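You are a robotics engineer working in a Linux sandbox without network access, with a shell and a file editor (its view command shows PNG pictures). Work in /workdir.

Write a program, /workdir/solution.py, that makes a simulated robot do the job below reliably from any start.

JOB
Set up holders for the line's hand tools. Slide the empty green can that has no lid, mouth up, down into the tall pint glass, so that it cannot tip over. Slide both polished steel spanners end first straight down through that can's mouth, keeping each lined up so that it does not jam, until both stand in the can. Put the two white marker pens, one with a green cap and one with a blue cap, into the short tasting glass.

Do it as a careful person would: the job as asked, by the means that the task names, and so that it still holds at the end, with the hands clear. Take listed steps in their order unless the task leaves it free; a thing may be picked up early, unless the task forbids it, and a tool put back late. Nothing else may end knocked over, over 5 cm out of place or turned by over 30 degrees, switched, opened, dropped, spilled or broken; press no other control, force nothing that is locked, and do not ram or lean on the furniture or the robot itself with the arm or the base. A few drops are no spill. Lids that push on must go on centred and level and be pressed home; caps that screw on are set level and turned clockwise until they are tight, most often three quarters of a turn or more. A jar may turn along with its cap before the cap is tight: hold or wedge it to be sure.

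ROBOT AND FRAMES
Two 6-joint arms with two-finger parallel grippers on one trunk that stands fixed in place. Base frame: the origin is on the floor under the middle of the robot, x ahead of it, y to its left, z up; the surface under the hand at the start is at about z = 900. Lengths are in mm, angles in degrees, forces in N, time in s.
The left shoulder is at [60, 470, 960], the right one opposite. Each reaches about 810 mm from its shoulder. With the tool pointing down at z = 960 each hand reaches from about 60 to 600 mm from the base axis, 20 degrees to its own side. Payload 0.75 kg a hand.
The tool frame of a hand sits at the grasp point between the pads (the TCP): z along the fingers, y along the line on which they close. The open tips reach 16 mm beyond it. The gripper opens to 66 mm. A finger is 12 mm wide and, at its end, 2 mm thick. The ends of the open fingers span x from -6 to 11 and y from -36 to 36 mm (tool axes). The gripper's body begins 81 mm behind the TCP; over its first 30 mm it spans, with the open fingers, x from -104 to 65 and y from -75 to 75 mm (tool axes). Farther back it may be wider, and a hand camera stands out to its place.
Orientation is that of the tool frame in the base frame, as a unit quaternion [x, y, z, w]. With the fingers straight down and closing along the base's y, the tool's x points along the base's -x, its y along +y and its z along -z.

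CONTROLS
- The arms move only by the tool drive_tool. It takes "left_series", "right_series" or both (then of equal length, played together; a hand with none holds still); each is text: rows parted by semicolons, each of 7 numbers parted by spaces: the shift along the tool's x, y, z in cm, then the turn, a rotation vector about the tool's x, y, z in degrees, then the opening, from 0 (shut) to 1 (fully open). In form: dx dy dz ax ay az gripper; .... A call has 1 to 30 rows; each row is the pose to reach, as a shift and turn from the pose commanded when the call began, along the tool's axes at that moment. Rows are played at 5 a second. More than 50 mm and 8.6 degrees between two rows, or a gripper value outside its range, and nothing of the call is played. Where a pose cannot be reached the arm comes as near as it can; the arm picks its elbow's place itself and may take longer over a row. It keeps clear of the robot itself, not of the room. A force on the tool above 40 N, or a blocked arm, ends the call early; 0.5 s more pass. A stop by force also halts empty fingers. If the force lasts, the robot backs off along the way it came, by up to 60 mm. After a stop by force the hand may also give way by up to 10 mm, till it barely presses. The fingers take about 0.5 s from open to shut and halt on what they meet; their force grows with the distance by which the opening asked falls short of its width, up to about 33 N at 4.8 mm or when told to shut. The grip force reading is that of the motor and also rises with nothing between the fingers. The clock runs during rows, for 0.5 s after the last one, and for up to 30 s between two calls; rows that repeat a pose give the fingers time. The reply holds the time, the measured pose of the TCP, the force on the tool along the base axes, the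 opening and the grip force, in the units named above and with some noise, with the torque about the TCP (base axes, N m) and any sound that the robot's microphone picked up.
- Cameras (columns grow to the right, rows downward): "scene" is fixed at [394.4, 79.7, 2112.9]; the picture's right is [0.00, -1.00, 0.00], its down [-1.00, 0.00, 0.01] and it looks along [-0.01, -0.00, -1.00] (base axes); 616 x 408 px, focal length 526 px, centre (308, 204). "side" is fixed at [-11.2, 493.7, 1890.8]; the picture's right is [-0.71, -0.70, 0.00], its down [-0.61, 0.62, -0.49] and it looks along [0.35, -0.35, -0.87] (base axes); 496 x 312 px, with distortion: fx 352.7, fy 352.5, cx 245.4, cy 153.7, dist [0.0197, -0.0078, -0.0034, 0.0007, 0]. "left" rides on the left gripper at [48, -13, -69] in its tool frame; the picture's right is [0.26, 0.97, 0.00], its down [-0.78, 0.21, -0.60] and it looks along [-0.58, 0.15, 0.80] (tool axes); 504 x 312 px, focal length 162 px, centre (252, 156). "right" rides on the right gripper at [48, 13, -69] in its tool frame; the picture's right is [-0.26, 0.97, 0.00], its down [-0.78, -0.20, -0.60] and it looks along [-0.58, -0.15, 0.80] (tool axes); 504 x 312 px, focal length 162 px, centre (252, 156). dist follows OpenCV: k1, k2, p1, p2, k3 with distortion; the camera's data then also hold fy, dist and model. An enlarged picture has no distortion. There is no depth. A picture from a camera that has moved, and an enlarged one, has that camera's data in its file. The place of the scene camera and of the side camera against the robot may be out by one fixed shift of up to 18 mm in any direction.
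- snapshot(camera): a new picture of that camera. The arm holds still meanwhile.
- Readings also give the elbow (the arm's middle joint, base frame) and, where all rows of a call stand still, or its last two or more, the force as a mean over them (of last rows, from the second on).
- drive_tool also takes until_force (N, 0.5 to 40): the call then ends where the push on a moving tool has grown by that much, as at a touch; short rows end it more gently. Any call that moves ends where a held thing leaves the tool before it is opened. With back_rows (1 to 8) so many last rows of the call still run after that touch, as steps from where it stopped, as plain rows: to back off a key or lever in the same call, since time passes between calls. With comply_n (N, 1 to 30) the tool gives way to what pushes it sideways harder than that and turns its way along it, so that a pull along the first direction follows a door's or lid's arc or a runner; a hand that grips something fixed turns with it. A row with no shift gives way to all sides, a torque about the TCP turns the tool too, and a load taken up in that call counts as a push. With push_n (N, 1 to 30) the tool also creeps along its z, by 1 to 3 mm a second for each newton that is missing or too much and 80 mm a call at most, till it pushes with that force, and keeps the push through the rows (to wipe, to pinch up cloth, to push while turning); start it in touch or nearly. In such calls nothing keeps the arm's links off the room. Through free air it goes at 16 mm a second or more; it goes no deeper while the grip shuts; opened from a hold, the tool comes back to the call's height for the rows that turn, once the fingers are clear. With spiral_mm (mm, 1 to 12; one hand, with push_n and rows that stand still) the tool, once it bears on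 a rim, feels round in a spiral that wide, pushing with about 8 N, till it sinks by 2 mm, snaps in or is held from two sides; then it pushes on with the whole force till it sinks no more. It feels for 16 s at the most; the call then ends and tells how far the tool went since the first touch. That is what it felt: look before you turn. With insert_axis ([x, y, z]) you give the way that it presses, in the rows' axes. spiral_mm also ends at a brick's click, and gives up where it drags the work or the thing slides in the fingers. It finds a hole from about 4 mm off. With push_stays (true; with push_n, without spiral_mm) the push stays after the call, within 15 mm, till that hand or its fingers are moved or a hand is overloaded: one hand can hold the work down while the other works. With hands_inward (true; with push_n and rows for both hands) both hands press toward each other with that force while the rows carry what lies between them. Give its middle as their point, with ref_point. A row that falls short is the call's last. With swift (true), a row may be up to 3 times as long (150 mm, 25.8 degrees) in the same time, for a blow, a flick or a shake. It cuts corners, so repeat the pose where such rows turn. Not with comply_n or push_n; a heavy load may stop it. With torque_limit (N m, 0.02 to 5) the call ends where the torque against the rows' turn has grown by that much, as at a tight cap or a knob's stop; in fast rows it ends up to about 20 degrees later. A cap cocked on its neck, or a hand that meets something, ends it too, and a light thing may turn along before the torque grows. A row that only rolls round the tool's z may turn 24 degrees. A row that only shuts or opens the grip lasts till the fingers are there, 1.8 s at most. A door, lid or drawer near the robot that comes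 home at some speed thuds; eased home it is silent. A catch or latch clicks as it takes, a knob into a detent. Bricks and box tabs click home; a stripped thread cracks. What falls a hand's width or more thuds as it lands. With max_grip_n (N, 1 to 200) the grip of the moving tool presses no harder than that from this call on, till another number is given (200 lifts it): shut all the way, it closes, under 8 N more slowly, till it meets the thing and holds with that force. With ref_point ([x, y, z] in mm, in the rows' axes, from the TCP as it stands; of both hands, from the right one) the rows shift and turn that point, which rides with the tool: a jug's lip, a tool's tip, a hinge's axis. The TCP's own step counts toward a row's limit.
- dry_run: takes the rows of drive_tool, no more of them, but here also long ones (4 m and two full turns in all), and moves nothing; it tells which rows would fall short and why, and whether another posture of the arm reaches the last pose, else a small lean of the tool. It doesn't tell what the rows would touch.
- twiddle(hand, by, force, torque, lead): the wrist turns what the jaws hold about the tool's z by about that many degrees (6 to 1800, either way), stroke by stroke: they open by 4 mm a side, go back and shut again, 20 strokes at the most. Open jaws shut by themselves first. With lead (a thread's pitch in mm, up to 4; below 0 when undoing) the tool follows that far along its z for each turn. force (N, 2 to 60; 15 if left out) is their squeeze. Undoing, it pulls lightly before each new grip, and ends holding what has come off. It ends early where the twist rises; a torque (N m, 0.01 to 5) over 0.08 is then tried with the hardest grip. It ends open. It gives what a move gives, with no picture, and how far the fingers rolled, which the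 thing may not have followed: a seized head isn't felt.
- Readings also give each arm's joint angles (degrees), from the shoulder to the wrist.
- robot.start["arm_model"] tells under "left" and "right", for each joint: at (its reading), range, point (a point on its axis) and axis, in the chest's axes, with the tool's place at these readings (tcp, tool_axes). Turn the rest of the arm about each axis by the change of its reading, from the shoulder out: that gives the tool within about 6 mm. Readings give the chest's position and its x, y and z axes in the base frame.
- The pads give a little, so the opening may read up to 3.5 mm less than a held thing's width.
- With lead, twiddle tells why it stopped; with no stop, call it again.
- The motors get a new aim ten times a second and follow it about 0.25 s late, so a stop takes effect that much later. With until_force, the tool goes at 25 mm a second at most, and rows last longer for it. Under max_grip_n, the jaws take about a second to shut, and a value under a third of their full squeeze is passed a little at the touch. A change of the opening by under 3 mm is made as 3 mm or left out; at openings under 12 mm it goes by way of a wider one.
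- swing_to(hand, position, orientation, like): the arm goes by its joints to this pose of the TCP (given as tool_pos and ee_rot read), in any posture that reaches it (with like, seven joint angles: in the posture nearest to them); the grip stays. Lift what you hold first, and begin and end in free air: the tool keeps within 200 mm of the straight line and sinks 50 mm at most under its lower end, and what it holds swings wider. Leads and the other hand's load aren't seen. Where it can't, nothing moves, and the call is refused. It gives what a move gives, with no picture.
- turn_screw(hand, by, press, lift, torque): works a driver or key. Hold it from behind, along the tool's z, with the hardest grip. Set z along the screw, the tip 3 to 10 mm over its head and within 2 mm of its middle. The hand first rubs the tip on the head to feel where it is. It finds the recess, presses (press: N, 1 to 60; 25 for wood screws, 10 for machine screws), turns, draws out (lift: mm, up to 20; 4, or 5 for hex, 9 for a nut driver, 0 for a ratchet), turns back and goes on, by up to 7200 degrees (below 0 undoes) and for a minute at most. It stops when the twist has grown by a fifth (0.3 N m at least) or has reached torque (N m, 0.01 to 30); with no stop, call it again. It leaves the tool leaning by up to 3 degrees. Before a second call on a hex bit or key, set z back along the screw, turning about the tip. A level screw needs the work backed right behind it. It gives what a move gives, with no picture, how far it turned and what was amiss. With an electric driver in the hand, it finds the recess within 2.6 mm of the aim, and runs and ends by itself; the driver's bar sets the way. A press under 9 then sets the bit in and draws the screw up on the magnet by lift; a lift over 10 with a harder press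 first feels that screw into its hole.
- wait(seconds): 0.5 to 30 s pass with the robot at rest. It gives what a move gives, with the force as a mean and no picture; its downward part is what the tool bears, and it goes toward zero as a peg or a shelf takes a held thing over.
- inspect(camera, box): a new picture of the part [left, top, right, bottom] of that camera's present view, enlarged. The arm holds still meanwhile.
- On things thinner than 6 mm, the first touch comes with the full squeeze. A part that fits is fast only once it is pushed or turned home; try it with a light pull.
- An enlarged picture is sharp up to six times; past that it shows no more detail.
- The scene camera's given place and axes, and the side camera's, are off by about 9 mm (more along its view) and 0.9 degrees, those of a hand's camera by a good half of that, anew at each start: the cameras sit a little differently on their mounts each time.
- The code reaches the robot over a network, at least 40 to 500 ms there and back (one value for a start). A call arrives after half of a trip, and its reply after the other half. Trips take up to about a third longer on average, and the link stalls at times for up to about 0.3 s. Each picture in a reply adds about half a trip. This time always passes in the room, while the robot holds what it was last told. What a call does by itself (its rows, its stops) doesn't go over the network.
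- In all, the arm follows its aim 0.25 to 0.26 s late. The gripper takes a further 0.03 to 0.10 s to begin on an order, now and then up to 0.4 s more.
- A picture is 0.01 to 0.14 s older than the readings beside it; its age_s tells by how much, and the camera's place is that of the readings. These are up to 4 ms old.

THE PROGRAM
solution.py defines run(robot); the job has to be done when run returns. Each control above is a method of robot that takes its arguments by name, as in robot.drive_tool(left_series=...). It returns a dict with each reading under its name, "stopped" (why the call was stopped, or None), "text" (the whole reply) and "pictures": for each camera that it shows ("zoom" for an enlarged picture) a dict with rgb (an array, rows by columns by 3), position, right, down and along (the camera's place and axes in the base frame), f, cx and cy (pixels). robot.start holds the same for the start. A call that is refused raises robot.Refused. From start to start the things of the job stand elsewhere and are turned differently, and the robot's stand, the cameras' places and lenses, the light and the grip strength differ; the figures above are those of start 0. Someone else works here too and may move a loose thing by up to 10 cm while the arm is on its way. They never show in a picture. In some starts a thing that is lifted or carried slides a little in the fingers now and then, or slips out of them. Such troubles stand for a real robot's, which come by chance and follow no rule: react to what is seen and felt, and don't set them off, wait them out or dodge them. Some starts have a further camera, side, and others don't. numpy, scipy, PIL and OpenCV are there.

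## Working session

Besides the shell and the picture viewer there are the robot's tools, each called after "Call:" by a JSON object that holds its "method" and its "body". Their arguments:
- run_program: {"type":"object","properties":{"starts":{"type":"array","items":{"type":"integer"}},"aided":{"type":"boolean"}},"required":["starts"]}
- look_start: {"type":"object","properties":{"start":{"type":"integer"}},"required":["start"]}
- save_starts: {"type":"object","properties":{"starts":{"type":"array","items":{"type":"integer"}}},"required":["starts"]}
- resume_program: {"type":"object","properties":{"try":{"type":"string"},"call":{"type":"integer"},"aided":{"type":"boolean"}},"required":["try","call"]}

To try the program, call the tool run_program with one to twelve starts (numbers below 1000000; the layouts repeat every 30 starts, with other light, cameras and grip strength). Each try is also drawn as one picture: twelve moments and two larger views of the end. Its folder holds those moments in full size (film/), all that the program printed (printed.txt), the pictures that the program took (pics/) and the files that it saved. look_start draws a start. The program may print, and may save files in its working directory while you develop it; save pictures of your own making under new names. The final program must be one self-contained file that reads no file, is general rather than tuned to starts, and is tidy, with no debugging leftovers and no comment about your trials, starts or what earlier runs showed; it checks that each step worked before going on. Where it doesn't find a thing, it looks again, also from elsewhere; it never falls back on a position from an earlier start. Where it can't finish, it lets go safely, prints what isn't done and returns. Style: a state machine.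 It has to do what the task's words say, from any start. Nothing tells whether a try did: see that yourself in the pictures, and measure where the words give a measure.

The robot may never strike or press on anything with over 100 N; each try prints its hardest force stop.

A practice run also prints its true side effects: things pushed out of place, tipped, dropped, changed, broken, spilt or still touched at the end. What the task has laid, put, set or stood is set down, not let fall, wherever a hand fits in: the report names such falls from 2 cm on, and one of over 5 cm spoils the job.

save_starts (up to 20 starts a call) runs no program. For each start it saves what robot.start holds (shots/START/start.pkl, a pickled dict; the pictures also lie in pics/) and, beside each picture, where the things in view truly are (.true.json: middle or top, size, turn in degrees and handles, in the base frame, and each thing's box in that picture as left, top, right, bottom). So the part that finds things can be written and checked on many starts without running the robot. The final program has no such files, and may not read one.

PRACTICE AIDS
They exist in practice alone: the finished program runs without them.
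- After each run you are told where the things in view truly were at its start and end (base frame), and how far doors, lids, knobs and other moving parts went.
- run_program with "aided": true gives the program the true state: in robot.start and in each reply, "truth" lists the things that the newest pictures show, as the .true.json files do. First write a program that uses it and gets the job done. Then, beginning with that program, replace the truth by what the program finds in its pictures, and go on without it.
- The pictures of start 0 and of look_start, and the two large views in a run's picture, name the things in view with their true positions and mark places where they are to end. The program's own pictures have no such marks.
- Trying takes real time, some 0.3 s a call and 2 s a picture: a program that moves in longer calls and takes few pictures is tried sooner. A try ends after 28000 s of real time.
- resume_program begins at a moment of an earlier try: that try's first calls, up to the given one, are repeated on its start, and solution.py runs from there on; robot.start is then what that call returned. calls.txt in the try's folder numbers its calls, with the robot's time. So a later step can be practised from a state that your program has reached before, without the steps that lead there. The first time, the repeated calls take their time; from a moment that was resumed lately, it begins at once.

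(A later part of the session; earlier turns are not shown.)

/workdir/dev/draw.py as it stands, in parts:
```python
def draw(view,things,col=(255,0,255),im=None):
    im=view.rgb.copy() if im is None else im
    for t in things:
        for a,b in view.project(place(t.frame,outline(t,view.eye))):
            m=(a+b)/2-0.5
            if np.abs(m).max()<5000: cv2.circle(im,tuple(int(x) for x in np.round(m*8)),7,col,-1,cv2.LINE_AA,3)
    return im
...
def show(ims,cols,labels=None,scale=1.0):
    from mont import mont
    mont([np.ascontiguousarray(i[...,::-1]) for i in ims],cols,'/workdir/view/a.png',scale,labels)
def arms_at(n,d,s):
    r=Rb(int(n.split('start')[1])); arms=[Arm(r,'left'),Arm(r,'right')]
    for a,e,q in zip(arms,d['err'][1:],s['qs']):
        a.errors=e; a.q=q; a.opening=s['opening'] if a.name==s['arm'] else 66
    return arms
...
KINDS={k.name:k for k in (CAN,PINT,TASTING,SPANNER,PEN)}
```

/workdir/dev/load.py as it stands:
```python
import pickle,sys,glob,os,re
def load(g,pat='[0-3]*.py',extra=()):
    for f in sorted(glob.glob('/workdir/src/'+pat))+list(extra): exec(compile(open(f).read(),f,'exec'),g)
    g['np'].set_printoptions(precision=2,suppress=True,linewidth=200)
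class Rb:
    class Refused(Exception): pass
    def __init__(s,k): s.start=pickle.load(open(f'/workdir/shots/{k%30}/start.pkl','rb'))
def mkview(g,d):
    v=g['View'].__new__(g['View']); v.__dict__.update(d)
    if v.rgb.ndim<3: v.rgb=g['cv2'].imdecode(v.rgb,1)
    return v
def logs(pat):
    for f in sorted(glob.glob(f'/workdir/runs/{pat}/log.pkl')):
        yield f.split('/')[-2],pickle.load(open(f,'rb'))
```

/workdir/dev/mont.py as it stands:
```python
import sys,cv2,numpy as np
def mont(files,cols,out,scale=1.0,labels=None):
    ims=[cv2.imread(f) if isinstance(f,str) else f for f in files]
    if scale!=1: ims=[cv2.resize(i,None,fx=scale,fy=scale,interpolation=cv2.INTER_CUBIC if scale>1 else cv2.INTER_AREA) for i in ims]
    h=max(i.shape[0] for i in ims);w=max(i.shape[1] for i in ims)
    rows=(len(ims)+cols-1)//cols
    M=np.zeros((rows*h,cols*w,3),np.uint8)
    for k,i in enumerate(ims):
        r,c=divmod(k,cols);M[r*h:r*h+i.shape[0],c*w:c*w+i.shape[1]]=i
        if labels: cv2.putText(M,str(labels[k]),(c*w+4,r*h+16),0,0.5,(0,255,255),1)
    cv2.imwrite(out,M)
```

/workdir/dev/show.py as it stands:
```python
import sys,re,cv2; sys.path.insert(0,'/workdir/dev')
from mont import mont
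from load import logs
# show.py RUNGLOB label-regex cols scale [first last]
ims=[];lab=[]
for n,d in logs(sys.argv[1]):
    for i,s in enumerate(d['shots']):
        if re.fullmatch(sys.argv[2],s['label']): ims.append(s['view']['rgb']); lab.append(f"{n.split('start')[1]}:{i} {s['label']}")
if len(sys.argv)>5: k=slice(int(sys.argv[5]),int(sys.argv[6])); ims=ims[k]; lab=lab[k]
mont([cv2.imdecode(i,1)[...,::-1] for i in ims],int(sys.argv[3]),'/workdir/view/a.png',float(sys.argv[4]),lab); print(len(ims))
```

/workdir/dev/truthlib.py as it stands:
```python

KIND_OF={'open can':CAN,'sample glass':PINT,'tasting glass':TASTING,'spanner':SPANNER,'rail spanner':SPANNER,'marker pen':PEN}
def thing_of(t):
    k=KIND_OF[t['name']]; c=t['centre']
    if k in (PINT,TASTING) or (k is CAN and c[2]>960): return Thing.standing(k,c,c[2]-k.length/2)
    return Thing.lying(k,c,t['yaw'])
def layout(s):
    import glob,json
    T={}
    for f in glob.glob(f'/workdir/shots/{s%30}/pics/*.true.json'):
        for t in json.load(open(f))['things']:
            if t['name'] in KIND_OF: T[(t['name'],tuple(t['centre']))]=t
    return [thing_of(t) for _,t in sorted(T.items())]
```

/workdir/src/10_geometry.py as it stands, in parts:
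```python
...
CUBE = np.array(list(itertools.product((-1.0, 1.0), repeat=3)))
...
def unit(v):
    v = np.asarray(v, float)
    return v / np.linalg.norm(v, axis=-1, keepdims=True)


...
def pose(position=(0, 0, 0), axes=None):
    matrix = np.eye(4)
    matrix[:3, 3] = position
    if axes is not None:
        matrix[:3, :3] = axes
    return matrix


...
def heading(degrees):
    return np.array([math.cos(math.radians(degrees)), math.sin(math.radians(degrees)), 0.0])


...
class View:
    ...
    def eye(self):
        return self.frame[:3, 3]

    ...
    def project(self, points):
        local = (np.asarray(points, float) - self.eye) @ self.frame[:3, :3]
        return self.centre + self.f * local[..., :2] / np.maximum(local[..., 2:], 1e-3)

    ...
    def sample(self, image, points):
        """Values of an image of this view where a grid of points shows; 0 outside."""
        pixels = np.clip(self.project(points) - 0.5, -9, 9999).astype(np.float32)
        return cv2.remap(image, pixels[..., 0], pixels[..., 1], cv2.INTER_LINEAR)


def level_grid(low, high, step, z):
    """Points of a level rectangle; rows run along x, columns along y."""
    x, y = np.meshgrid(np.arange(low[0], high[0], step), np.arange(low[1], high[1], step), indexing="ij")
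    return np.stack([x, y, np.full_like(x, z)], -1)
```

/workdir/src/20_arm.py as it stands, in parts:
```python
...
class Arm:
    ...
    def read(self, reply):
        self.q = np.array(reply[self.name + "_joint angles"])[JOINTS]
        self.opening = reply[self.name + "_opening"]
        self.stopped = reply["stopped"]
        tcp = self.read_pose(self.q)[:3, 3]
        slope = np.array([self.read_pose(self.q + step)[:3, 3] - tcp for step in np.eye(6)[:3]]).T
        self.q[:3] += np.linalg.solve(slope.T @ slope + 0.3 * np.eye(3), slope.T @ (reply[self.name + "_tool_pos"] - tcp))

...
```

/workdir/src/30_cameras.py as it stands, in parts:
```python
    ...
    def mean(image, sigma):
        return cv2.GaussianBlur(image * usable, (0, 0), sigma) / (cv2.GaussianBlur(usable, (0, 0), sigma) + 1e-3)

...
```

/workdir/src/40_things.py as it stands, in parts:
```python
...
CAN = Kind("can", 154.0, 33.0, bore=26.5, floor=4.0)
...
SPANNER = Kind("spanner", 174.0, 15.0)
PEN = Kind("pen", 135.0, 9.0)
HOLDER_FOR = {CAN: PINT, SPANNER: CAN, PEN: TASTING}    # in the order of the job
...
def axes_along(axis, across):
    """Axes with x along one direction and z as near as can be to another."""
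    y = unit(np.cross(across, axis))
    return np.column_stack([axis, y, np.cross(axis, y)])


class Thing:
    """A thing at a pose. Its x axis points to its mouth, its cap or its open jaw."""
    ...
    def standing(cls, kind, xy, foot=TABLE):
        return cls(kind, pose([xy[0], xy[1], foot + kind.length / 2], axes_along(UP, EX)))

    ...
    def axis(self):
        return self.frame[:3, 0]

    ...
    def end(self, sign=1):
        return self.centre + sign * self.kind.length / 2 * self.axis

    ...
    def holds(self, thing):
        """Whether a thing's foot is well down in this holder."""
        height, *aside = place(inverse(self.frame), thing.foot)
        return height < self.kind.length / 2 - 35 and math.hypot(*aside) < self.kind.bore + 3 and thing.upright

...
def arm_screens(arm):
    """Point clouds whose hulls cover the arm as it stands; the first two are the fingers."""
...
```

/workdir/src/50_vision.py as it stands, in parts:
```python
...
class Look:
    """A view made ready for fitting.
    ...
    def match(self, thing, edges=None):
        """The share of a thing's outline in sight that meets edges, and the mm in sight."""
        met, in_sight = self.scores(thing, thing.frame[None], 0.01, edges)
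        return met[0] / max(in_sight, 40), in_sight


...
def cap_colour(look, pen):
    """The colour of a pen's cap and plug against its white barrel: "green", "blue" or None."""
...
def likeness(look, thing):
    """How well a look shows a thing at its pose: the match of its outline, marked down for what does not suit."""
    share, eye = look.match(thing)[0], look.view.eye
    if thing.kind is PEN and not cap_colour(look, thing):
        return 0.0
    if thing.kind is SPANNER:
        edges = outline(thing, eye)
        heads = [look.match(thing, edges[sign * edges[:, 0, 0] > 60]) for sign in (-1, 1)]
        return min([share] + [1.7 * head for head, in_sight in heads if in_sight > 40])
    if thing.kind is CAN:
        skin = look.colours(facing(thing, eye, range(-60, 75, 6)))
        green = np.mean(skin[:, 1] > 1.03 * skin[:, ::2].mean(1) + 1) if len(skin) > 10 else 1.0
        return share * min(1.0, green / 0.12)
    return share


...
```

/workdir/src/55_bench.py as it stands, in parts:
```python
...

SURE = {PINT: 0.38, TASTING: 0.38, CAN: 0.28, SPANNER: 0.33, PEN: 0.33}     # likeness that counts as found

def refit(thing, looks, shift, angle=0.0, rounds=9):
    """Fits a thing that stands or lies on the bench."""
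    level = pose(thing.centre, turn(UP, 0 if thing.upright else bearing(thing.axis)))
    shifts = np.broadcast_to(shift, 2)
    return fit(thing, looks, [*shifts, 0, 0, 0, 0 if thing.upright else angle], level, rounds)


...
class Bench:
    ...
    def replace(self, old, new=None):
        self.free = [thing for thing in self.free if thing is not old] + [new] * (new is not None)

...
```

View /workdir/view/a.png

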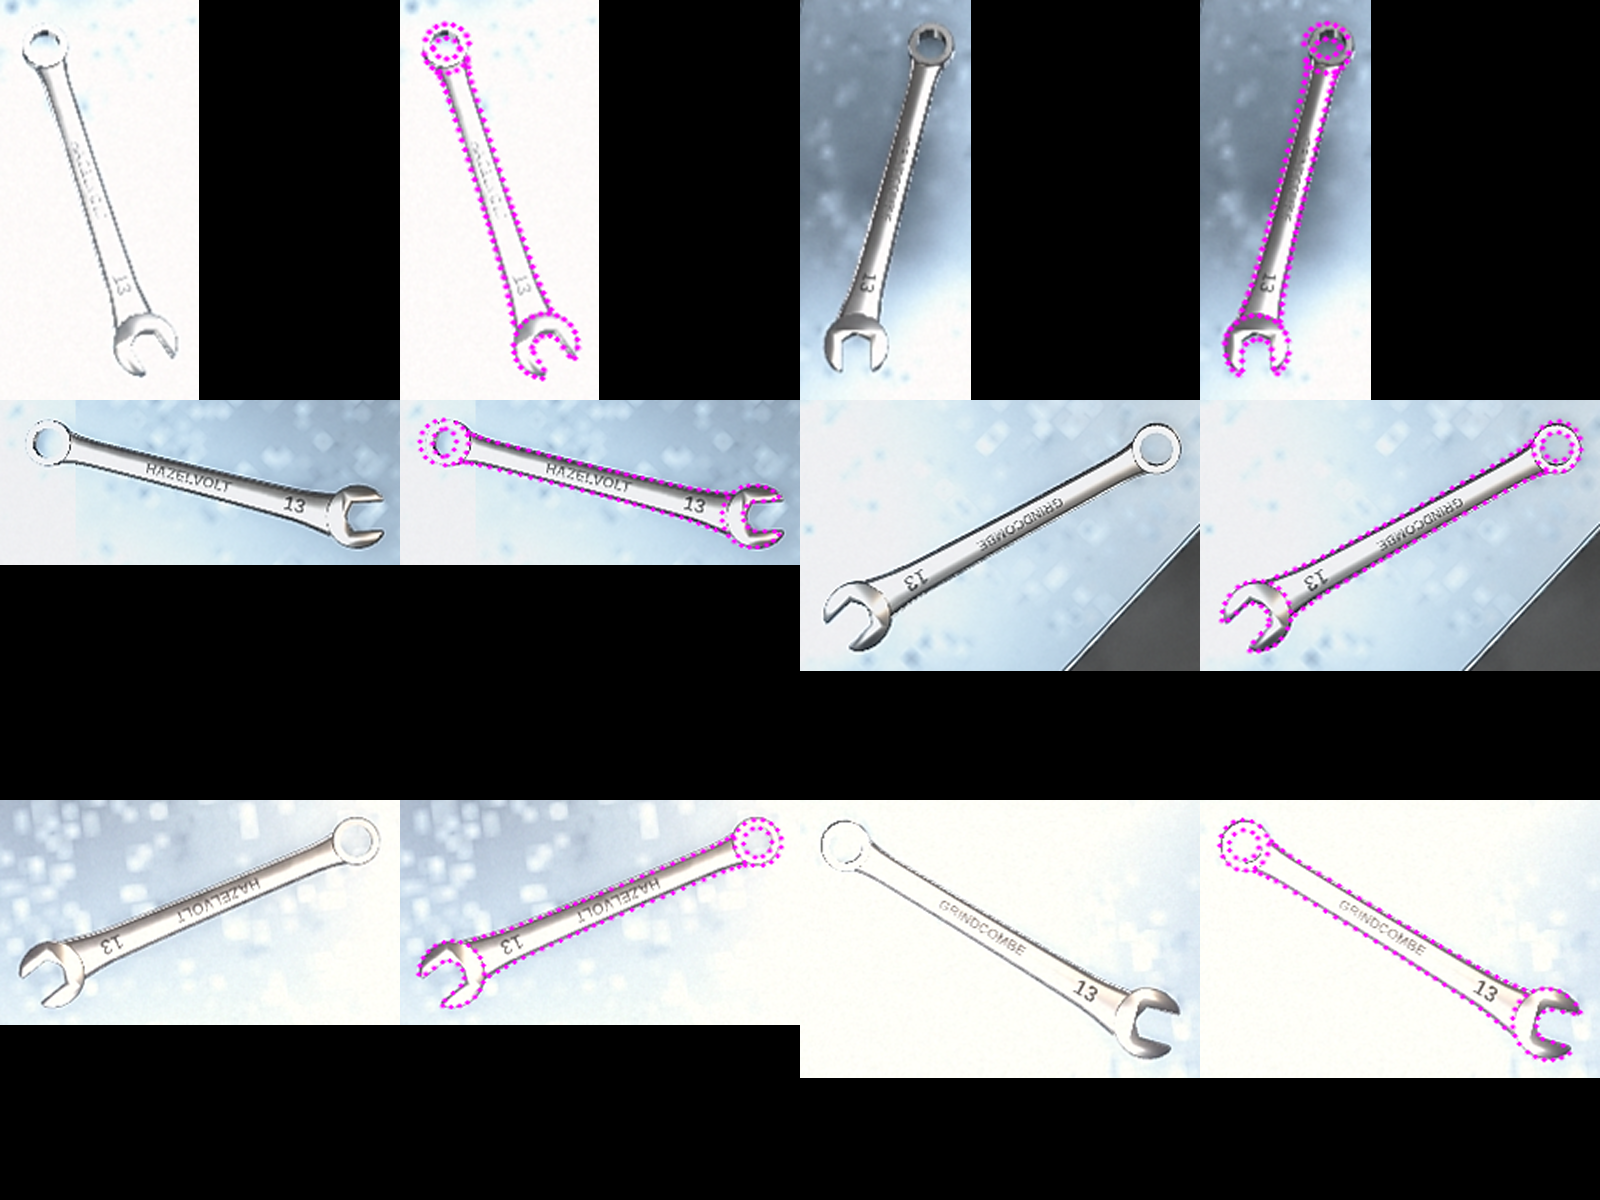

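```bash
cd /workdir; python3 - <<'E'
import re
p='src/50_vision.py'; s=open(p).read()
s=s.replace('''        heads = [look.match(thing, edges[sign * edges[:, 0, 0] > 60]) for sign in (-1, 1)]
        return min([share] + [1.7 * head for head, in_sight in heads if in_sight > 40])
''','''        jaw, in_sight = look.match(thing, edges[edges[:, 0, 0] > 60])
        return min(share, 1.3 * jaw) if in_sight > 60 else share
''')
open(p,'w').write(s)
p='src/55_bench.py'; s=open(p).read()
s=s.replace("SPANNER: 0.33","SPANNER: 0.3")
open(p,'w').write(s)
E
python3 dev/show.py '019*' '(spa|pen)_done(scene)?' 6 0.5
```

```text
24
```

View /workdir/view/a.png

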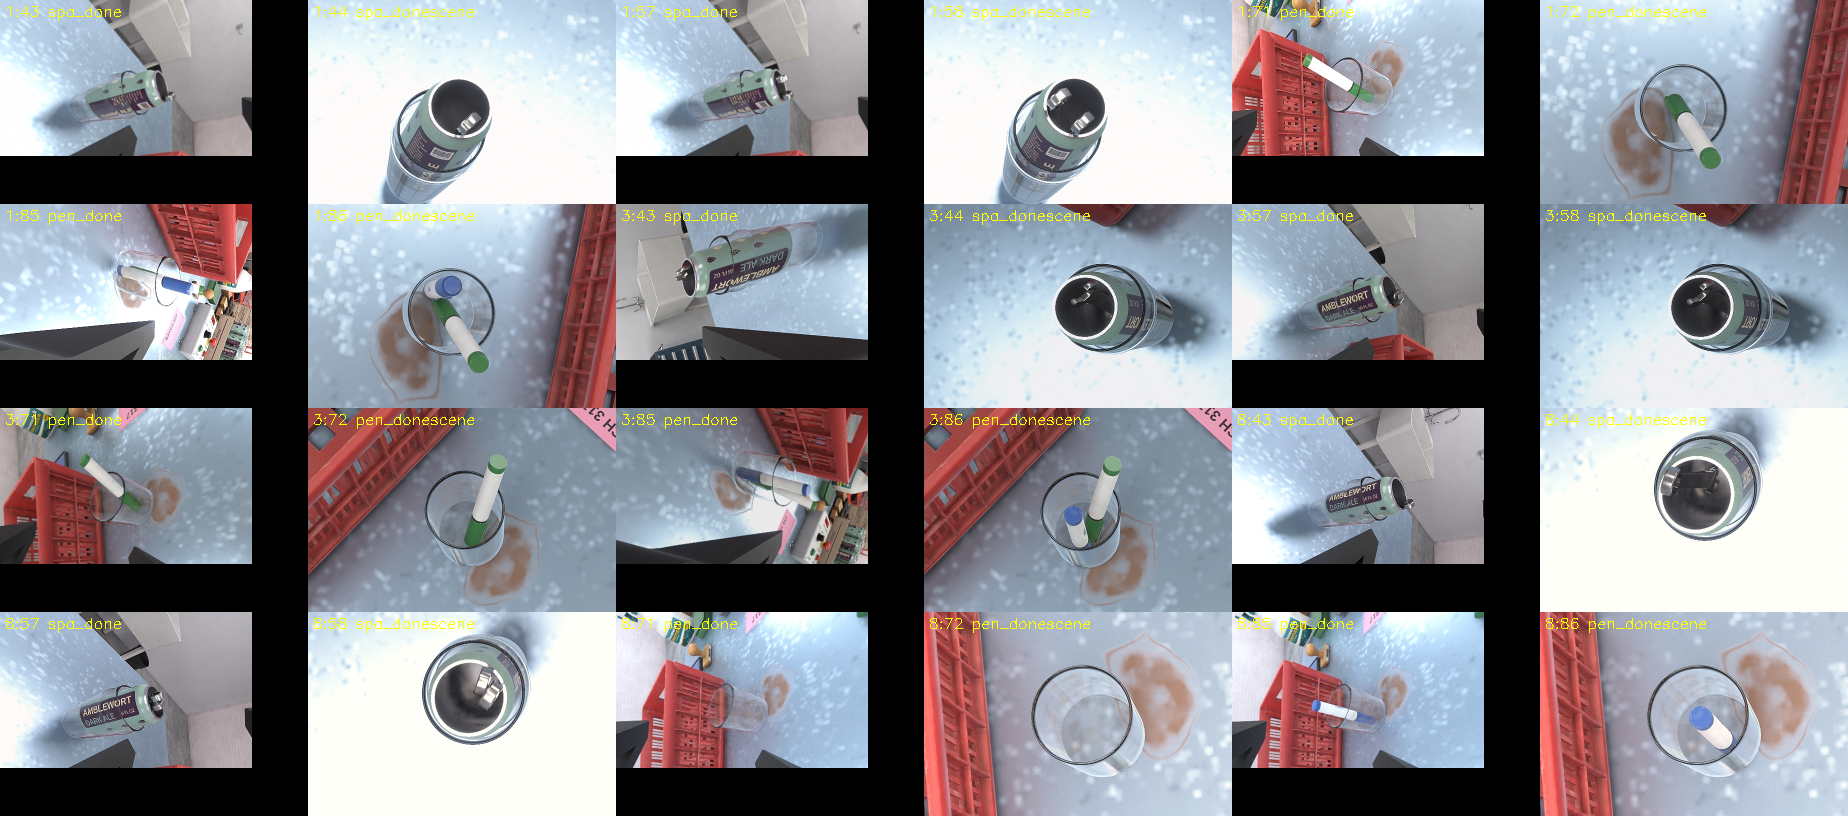

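```bash
cd /workdir; cat > /tmp/s.py <<'E'
import sys,time; sys.path.insert(0,'/workdir/dev')
from load import *
load(globals(),pat='[0-6]*.py',extra=['/workdir/dev/truthlib.py','/workdir/dev/draw.py'])
for n,d in logs('019_start[38]'):
    S=d['shots']
    for s in S:
        if s['label'] in('spa_done',): print([t for t in s['truth'] if 'spanner' in t['name']]);break
    t0={ (t['name'],i):t['centre'] for i,t in enumerate(S[0]['truth0']) if t['name'] in KIND_OF}
    last={}
    for i,s in enumerate(S):
        if not s['truth']: continue
        for t in s['truth']:
            if KIND_OF.get(t['name']) in (SPANNER,PEN) and t['centre'][2]<915:
                k=(t['name'],tuple(np.round(np.array(t['centre'])/10)))
                if k not in last: last[k]=1; print(n,i,s['label'],t['name'],t['centre'],t['yaw'], s.get('thing',np.eye(4))[:3,3])
E
python3 /tmp/s.py
```

```text
[{'name': 'spanner', 'centre': [637.0, 237.0, 1037.0], 'size': [174.0, 30.0, 9.0], 'yaw': -109.0, 'tilt': 92, 'foot_top_z': [950.0, 1125.0], 'handles': [[637.0, 236.0, 1038.0]]}, {'name': 'rail spanner', 'centre': [308.0, 245.0, 904.0], 'size': [174.0, 30.0, 9.0], 'yaw': 73.0, 'tilt': 1, 'foot_top_z': [898.0, 909.0], 'handles': [[309.0, 245.0, 904.0]]}]
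019_start3 0 overview spanner [487.0, 190.0, 904.0] -150.0 [0. 0. 0.]
019_start3 0 overview rail spanner [308.0, 245.0, 904.0] 73.0 [0. 0. 0.]
019_start3 0 overview marker pen [359.0, -304.0, 909.0] 56.0 [0. 0. 0.]
019_start3 0 overview marker pen [312.0, -154.0, 909.0] 144.0 [0. 0. 0.]
019_start3 47 spa_shut rail spanner [327.0, 178.0, 904.0] 73.0 [308.  245.  904.5]
[{'name': 'spanner', 'centre': [689.0, 188.0, 1037.0], 'size': [174.0, 30.0, 9.0], 'yaw': 129.0, 'tilt': 83, 'foot_top_z': [950.0, 1125.0], 'handles': [[689.0, 189.0, 1037.0]]}, {'name': 'rail spanner', 'centre': [447.0, 212.0, 904.0], 'size': [174.0, 30.0, 9.0], 'yaw': 143.0, 'tilt': 1, 'foot_top_z': [898.0, 909.0], 'handles': [[447.0, 213.0, 904.0]]}]
019_start8 0 overview spanner [546.0, 85.0, 904.0] 17.0 [0. 0. 0.]
019_start8 0 overview rail spanner [447.0, 212.0, 904.0] 143.0 [0. 0. 0.]
019_start8 0 overview marker pen [582.0, -209.0, 909.0] -83.0 [0. 0. 0.]
019_start8 0 overview marker pen [485.0, -235.0, 909.0] 140.0 [0. 0. 0.]
019_start8 33 spa_shut spanner [546.0, 87.0, 904.0] 17.0 [546.   85.  904.5]
019_start8 61 pen_shut marker pen [556.0, -304.0, 908.0] -85.0 [ 582. -209.  909.]
019_start8 75 pen_shut marker pen [486.0, -233.0, 910.0] 141.0 [ 485. -235.  909.]
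```

```bash
cd /workdir; cat > /tmp/s.py <<'E'
import sys,time; sys.path.insert(0,'/workdir/dev')
from load import *
load(globals(),pat='[0-6]*.py',extra=['/workdir/dev/truthlib.py','/workdir/dev/draw.py'])
def standing_in(holder,kind):
    floor=holder.end(-1)+holder.kind.floor*holder.axis
    depth=holder.kind.length-holder.kind.floor
    for top,way,spun in itertools.product((-1,1),range(0,360,45),(0,60,120) if kind is SPANNER else (0,)):
      for back in ((0,) if kind is SPANNER else (-10,15)):
        foot=floor-back*heading(way)
        up=unit(holder.end()+(holder.kind.bore-9)*heading(way)-foot) if back>=0 else unit(holder.end()+(holder.kind.bore-20)*heading(way)-foot)
        yield Thing(kind,pose(foot+up*kind.length/2,axes_along(top*up,heading(way+spun))))
def contents(holder,kind,looks):
    out=[]
    for g in standing_in(holder,kind):
        t=fit(g,looks,[2.5,7,7,22,4,4] if kind is SPANNER else [2.5,8,8,0,7,7],rounds=7)
        m=[l.match(t) for l in looks]
        if kind is PEN and not any(cap_colour(l,t) for l in looks): continue
        if holder.holds(t): out.append((sum(a*max(b,40) for a,b in m),m,t))
    out.sort(key=lambda e:-e[0]); res=[]
    for e in out:
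        top=lambda t:t.end(np.sign(t.axis[2]))
        if all(np.linalg.norm(top(e[2])-top(r[2]))>9 for r in res): res.append(e)
    return res[:3]
ims=[]
for n,d in logs('019*'):
    S=d['shots']
    for i,s in enumerate(S):
        if s['label'] in('spa_done','pen_done') and s['label'][:3]==sys.argv[1]:
            kind=KINDS[s['kind']]; h=Thing(HOLDER_FOR[kind],s['holder']); vs=[mkview(globals(),x['view']) for x in S[i:i+2]]
            t0=time.time()
            scr=[[p for a in arms_at(n,d,x) for p in arm_screens(a) if True] for x in S[i:i+2]]
            own=[a for a in arms_at(n,d,s) if a.name!=s['arm']][0]
            scr[0]=arm_screens(own)[:2]
            h=fit(h,[Look(v,c) for v,c in zip(vs,scr)],[3,6,6,0,2*(kind is SPANNER),2*(kind is SPANNER)])
            looks=[Look(v,c,vessel=h if kind is SPANNER else None) for v,c in zip(vs,scr)]
            r=contents(h,kind,looks)
            print(n,i,round(time.time()-t0,1),[(round(a),np.round([x[0] for x in m],2).tolist(),np.round(t.centre).tolist()) for a,m,t in r]); print('      true',[t['centre'] for t in S[i+1]['truth'] if KIND_OF.get(t['name']) is kind and t['centre'][2]>930])
            for v in vs:
                im=draw(v,[h],(0,255,0))
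                for e,c in zip(r[:2],((255,0,255),(255,255,0))): im=draw(v,[e[2]],c,im)
                p=v.project(h.end()+(45 if kind is SPANNER else 75)*CUBE*[.8,.8,1]*.8); lo=np.clip(p.min(0),0,None).astype(int); hi=p.max(0).astype(int)
                c=im[lo[1]:hi[1],lo[0]:hi[0]]; f=380/max(c.shape); ims.append(cv2.resize(c,None,fx=f,fy=f))
show(ims,4)
E
python3 /tmp/s.py spa
```

```text
019_start1 43 2.6 [(55, [0.59, 0.25], [534.0, 272.0, 1036.0]), (55, [0.12, 0.17], [598.0, 252.0, 1035.0]), (49, [0.14, 0.21], [589.0, 247.0, 1034.0])]
      true [[578.0, 274.0, 1037.0]]
019_start1 57 2.3 [(61, [0.09, 0.29], [595.0, 248.0, 1034.0]), (53, [0.6, 0.25], [535.0, 273.0, 1035.0]), (37, [0.17, 0.23], [558.0, 271.0, 1036.0])]
      true [[577.0, 274.0, 1036.0], [558.0, 285.0, 1037.0]]
019_start3 43 2.3 [(40, [0.18, 0.16], [644.0, 233.0, 1038.0]), (35, [0.33, 0.03], [625.0, 260.0, 1034.0]), (33, [0.21, 0.09], [636.0, 238.0, 1034.0])]
      true [[637.0, 237.0, 1037.0]]
019_start3 57 2.0 [(51, [0.19, 0.2], [636.0, 197.0, 1035.0]), (42, [0.11, 0.11], [614.0, 262.0, 1032.0]), (41, [0.11, 0.19], [611.0, 258.0, 1033.0])]
      true [[637.0, 237.0, 1037.0]]
019_start8 43 2.2 [(54, [0.35, 0.13], [696.0, 187.0, 1033.0]), (40, [0.13, 0.2], [693.0, 180.0, 1037.0]), (37, [0.1, 0.14], [692.0, 186.0, 1040.0])]
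      true [[689.0, 188.0, 1037.0]]
019_start8 57 2.2 [(59, [0.18, 0.33], [679.0, 184.0, 1038.0]), (59, [0.13, 0.28], [693.0, 185.0, 1039.0]), (47, [0.16, 0.21], [685.0, 182.0, 1038.0])]
      true [[672.0, 188.0, 1036.0], [662.0, 197.0, 1037.0]]
```

View /workdir/view/a.png

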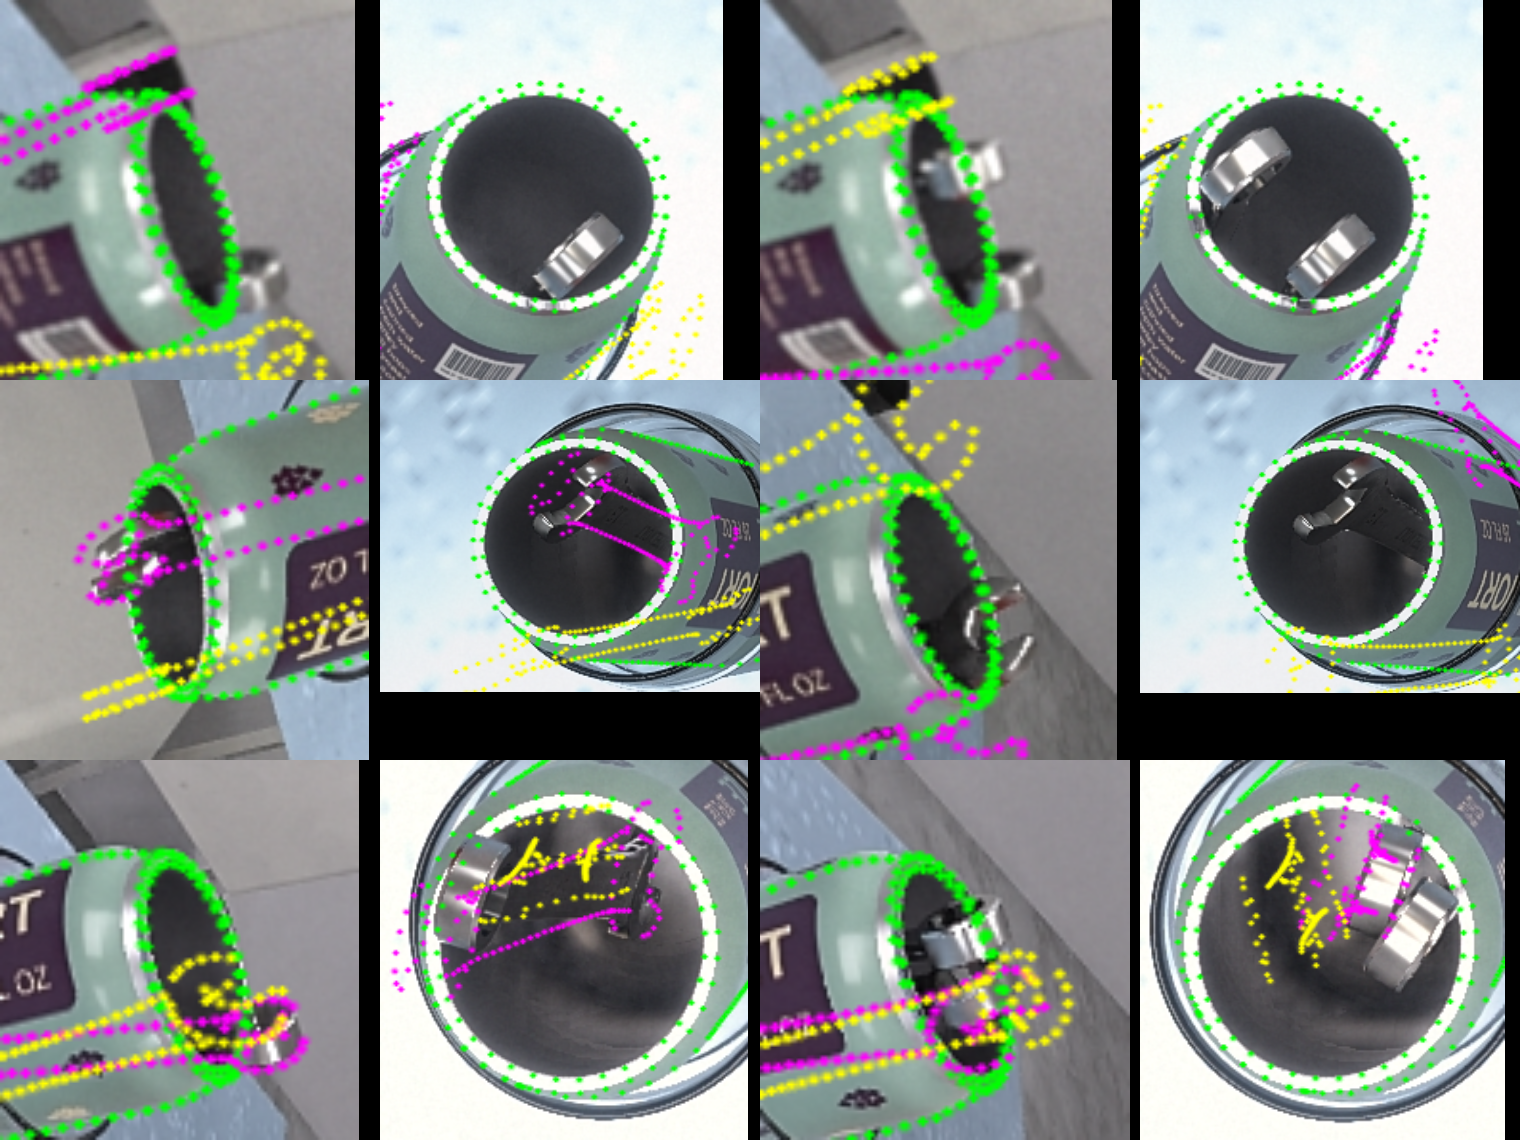

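```bash
cd /workdir; sed -i 's/r=contents(h,kind,looks)/r=contents(h,kind,looks[int(sys.argv[2]):])/' /tmp/s.py; python3 /tmp/s.py pen 0;  python3 /tmp/s.py pen 1
```

```text
019_start1 71 2.0 [(359, [0.63, 0.64], [616.0, -83.0, 978.0]), (216, [0.51, 0.33], [606.0, -73.0, 977.0]), (213, [0.55, 0.3], [616.0, -83.0, 981.0])]
      true [[618.0, -76.0, 977.0]]
019_start1 85 1.9 [(281, [0.4, 0.51], [611.0, -76.0, 968.0]), (265, [0.54, 0.57], [592.0, -46.0, 973.0]), (258, [0.31, 0.66], [617.0, -83.0, 972.0])]
      true [[618.0, -76.0, 977.0], [594.0, -42.0, 980.0]]
019_start3 71 1.8 [(356, [0.57, 0.63], [631.0, -122.0, 978.0])]
      true [[624.0, -118.0, 976.0]]
019_start3 85 1.7 [(279, [0.54, 0.55], [626.0, -83.0, 979.0]), (240, [0.27, 0.56], [636.0, -125.0, 966.0]), (231, [0.26, 0.54], [633.0, -123.0, 979.0])]
      true [[625.0, -119.0, 977.0], [618.0, -79.0, 979.0]]
019_start8 71 1.8 []
      true []
019_start8 85 1.8 [(302, [0.66, 0.55], [722.0, -159.0, 981.0]), (208, [0.52, 0.14], [723.0, -159.0, 989.0]), (200, [0.61, -0.0], [744.0, -170.0, 964.0])]
      true [[719.0, -154.0, 979.0]]
019_start1 71 1.1 [(161, [0.7], [618.0, -83.0, 966.0]), (63, [0.3], [600.0, -67.0, 979.0]), (37, [0.22], [592.0, -77.0, 973.0])]
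      true [[618.0, -76.0, 977.0]]
019_start1 85 1.1 [(157, [0.68], [618.0, -83.0, 966.0]), (92, [0.63], [591.0, -46.0, 977.0]), (61, [0.3], [601.0, -68.0, 979.0])]
      true [[618.0, -76.0, 977.0], [594.0, -42.0, 980.0]]
019_start3 71 1.0 [(177, [0.66], [635.0, -124.0, 966.0]), (107, [0.52], [630.0, -118.0, 978.0]), (34, [0.17], [607.0, -106.0, 966.0])]
      true [[624.0, -118.0, 976.0]]
019_start3 85 1.0 [(144, [0.57], [636.0, -125.0, 964.0]), (134, [0.55], [634.0, -124.0, 973.0]), (95, [0.5], [631.0, -119.0, 977.0])]
      true [[625.0, -119.0, 977.0], [618.0, -79.0, 979.0]]
019_start8 71 1.1 []
      true []
019_start8 85 1.1 [(91, [0.52], [728.0, -167.0, 983.0]), (69, [0.72], [732.0, -172.0, 980.0])]
      true [[719.0, -154.0, 979.0]]
```

View /workdir/view/a.png

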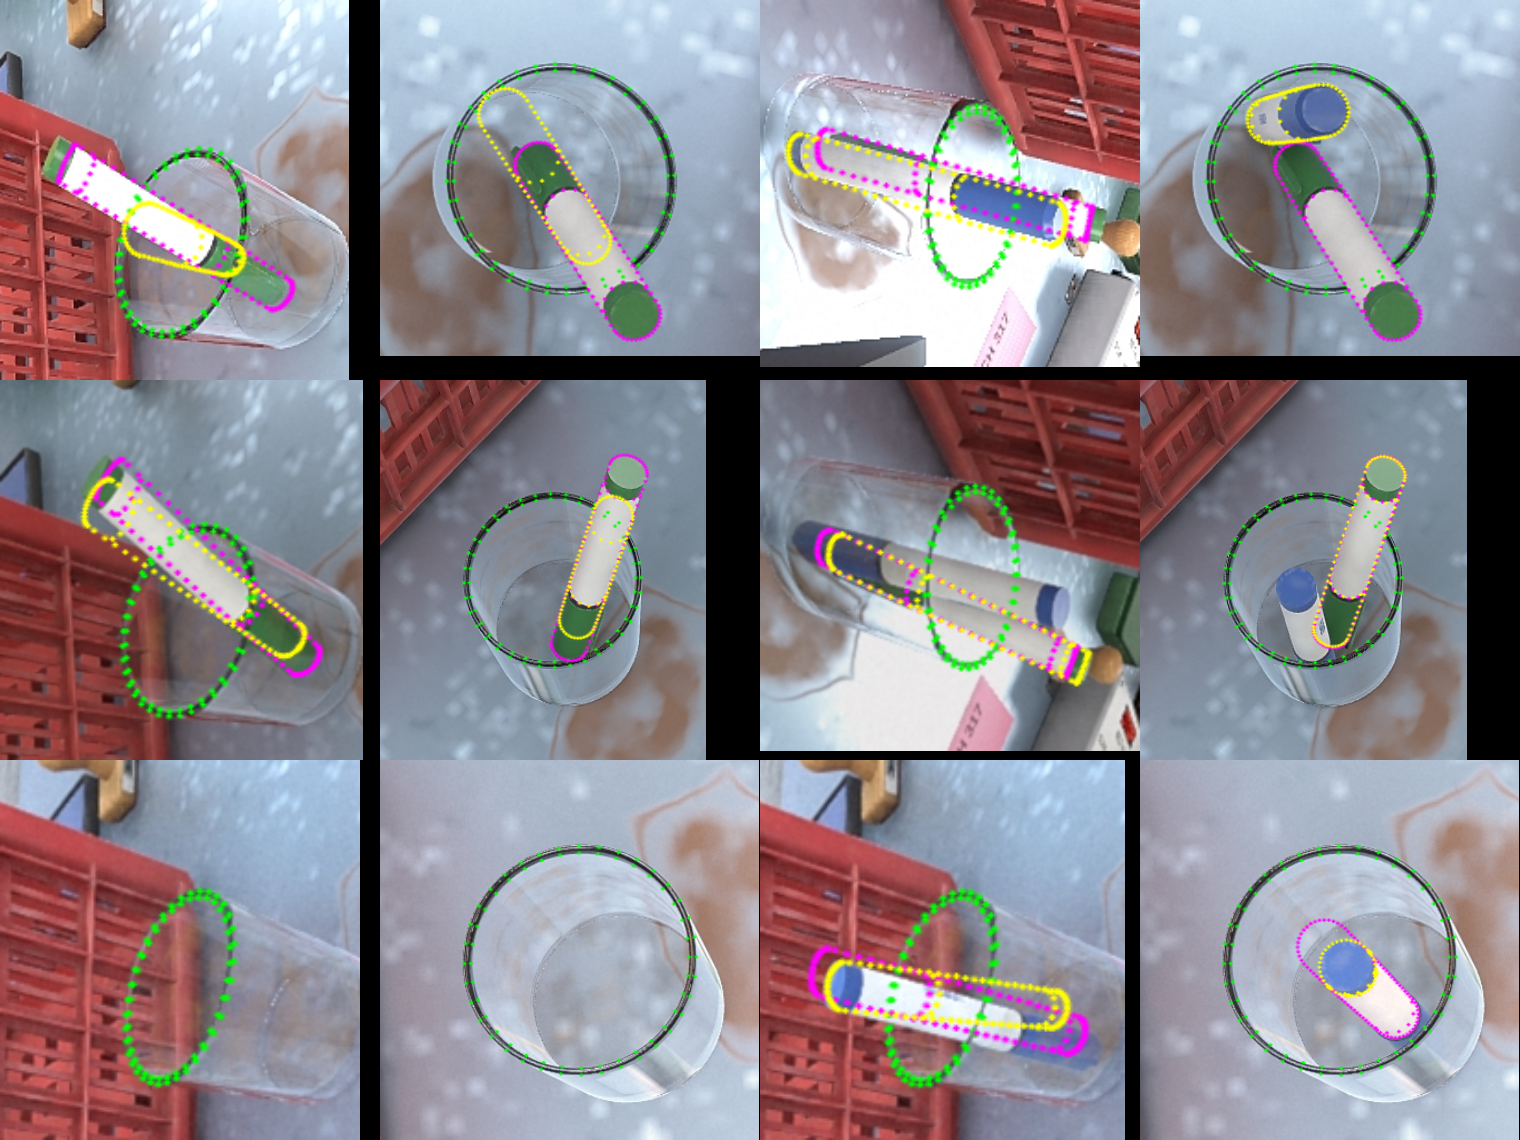

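```bash
cd /workdir; cat > /tmp/s.py <<'E'
import sys,time; sys.path.insert(0,'/workdir/dev')
from load import *
load(globals(),pat='[0-6]*.py',extra=['/workdir/dev/truthlib.py','/workdir/dev/draw.py'])
ims=[]
for n,d in logs('019*'):
    print(n,' '.join(re.sub(r' op.*','',l).replace(' miss','').replace('  ',' ') for l in d['log'] if re.match(r'\S|  (entry|in|end)',l)))
    S=d['shots']
    for i,s in enumerate(S):
        if s['label'] in('spa_donescene','can_donescene'):
            v=mkview(globals(),s['view']); h=Thing(CAN,s['holder']) if s['kind']=='spanner' else Thing.standing(CAN,s['holder'][:3,3],947)
            h=refit(h,[Look(v)],5)
            grid=level_grid(h.end()[:2]-30,h.end()[:2]+30,0.5,h.end()[2])
            grey=cv2.GaussianBlur(np.float32(v.sample(v.rgb,grid)).mean(2),(0,0),1)
            r=np.linalg.norm(grid-h.end(),axis=2)
            g=np.hypot(*np.gradient(grey))*2
            gl=(g>0.1*np.median(grey[(r>27)&(r<29)]))&(r<23)
            print(s['label'],round(np.median(grey[(r>27)&(r<29)])),round(np.median(grey[r<23])),gl.sum()/4,(grid[gl].mean(0)-h.end()) if gl.any() else '')
            im=v.sample(v.rgb,grid); im2=im.copy(); im2[gl]=(255,0,255); ims.append(np.hstack([im,im2])[::-1,::-1])
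show(ims,3,scale=1.6)
E
python3 /tmp/s.py
```

```text
019_start1 can left top 1 pitch 82  entry [ 0.6 0.8 -1.1]  in [ 0.7 0.3 -5.9]  end drop 0 [ 1.1 0.9 -6.2] spa left top -1 pitch 90  entry [ 0.6 1.5 -0.2]  in [1. 1. 2.6]  end drop 0 [ 0.9 -0.7 -1.5] spa left top -1 pitch 90  entry [-0.2 -0.4 -0.2]  in [ 0.5 1.5 -2.4]  end drop 0 [-0.8 -0.9 -2.8] pen right top -1 pitch 90  entry [ 1.1 0. -1.3]  in [-0.2 0.6 -3.4]  end drop 0 [ 0.2 -0.6 -7.2] pen right top 1 pitch 90  entry [ 0.1 -0.  0.6]  in [ 0.4 -0.2 -1.9]  end drop 0 [ 0.2 -1.2 -1.2]
can_donescene 150 64 87.0 [-12.85 -13.8    0.  ]
spa_donescene 146 60 296.5 [  6.01 -11.54   0.  ]
spa_donescene 146 57 505.0 [-3.6  -3.47  0.  ]
019_start3 can left top 1 pitch 82  entry [0.1 0.1 0.7]  in [ 0.8 -0.5 -0.4]  end drop 0 [ 1.3 -0.2 -2.5] spa left top 1 pitch 82  entry [ 0.3 1. -0. ]  in [ 1.  1. -2.2]  end drop 0 [ 1.8 0. -3.8] spa left top -1 pitch 90  entry [ 1.3 0.2 -1.1]  in [-0.5 -0.5 -2.4]  end drop 0 [-0.2 -2.4 -2.3] pen right top -1 pitch 90  entry [ 1.1 -0.7 0.6]  in [-0.3 -0.1 -1.5]  end drop 0 [-0.2 -1. -3.2] pen right top -1 pitch 90  entry [ 0.  0.3 -1. ]  in [ 0.4 0.3 -3.7]  end drop 0 [-1.  0.9 -4. ]
can_donescene 236 51 5.5 [-14.07 -15.66   0.  ]
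spa_donescene 235 43 120.5 [ 8.11 -7.58  0.  ]
spa_donescene 235 43 120.5 [ 8.13 -7.55  0.  ]
019_start8 can left top 1 pitch 90  entry [0.5 0.5 0.6]  in [ 0.4 0.6 -2.3]  end drop 0 [ 0.5 0.8 -2.9] spa left top -1 pitch 74  entry [ 0.9 -0.1 -0.3]  in [ 1.  0.7 -1.5]  end drop 0 [ 0.5 0.6 -5.1] spa left top -1 pitch 98  entry [0.7 0. 0.3]  in [ 1.1 0.8 -1.3]  end drop 0 [ 1.9 -0.9 -4. ] pen right top 1 pitch 82  entry [-0.1 0.3 -0.7]  in [-0.1 -0.2 0.4]  end drop 0 [-1.9 0.9 -4.3] pen right top -1 pitch 98  entry [-0.4 -0.3 0.8]  in [-0.5 0.9 -0.5]  end drop 0 [-0.1 -0.2 -0.5]
can_donescene 246 82 18.25 [ 2.   -7.84  0.  ]
spa_donescene 244 63 116.75 [  5.04 -10.87   0.  ]
spa_donescene 245 79 212.75 [-14.33  -4.16   0.  ]
```

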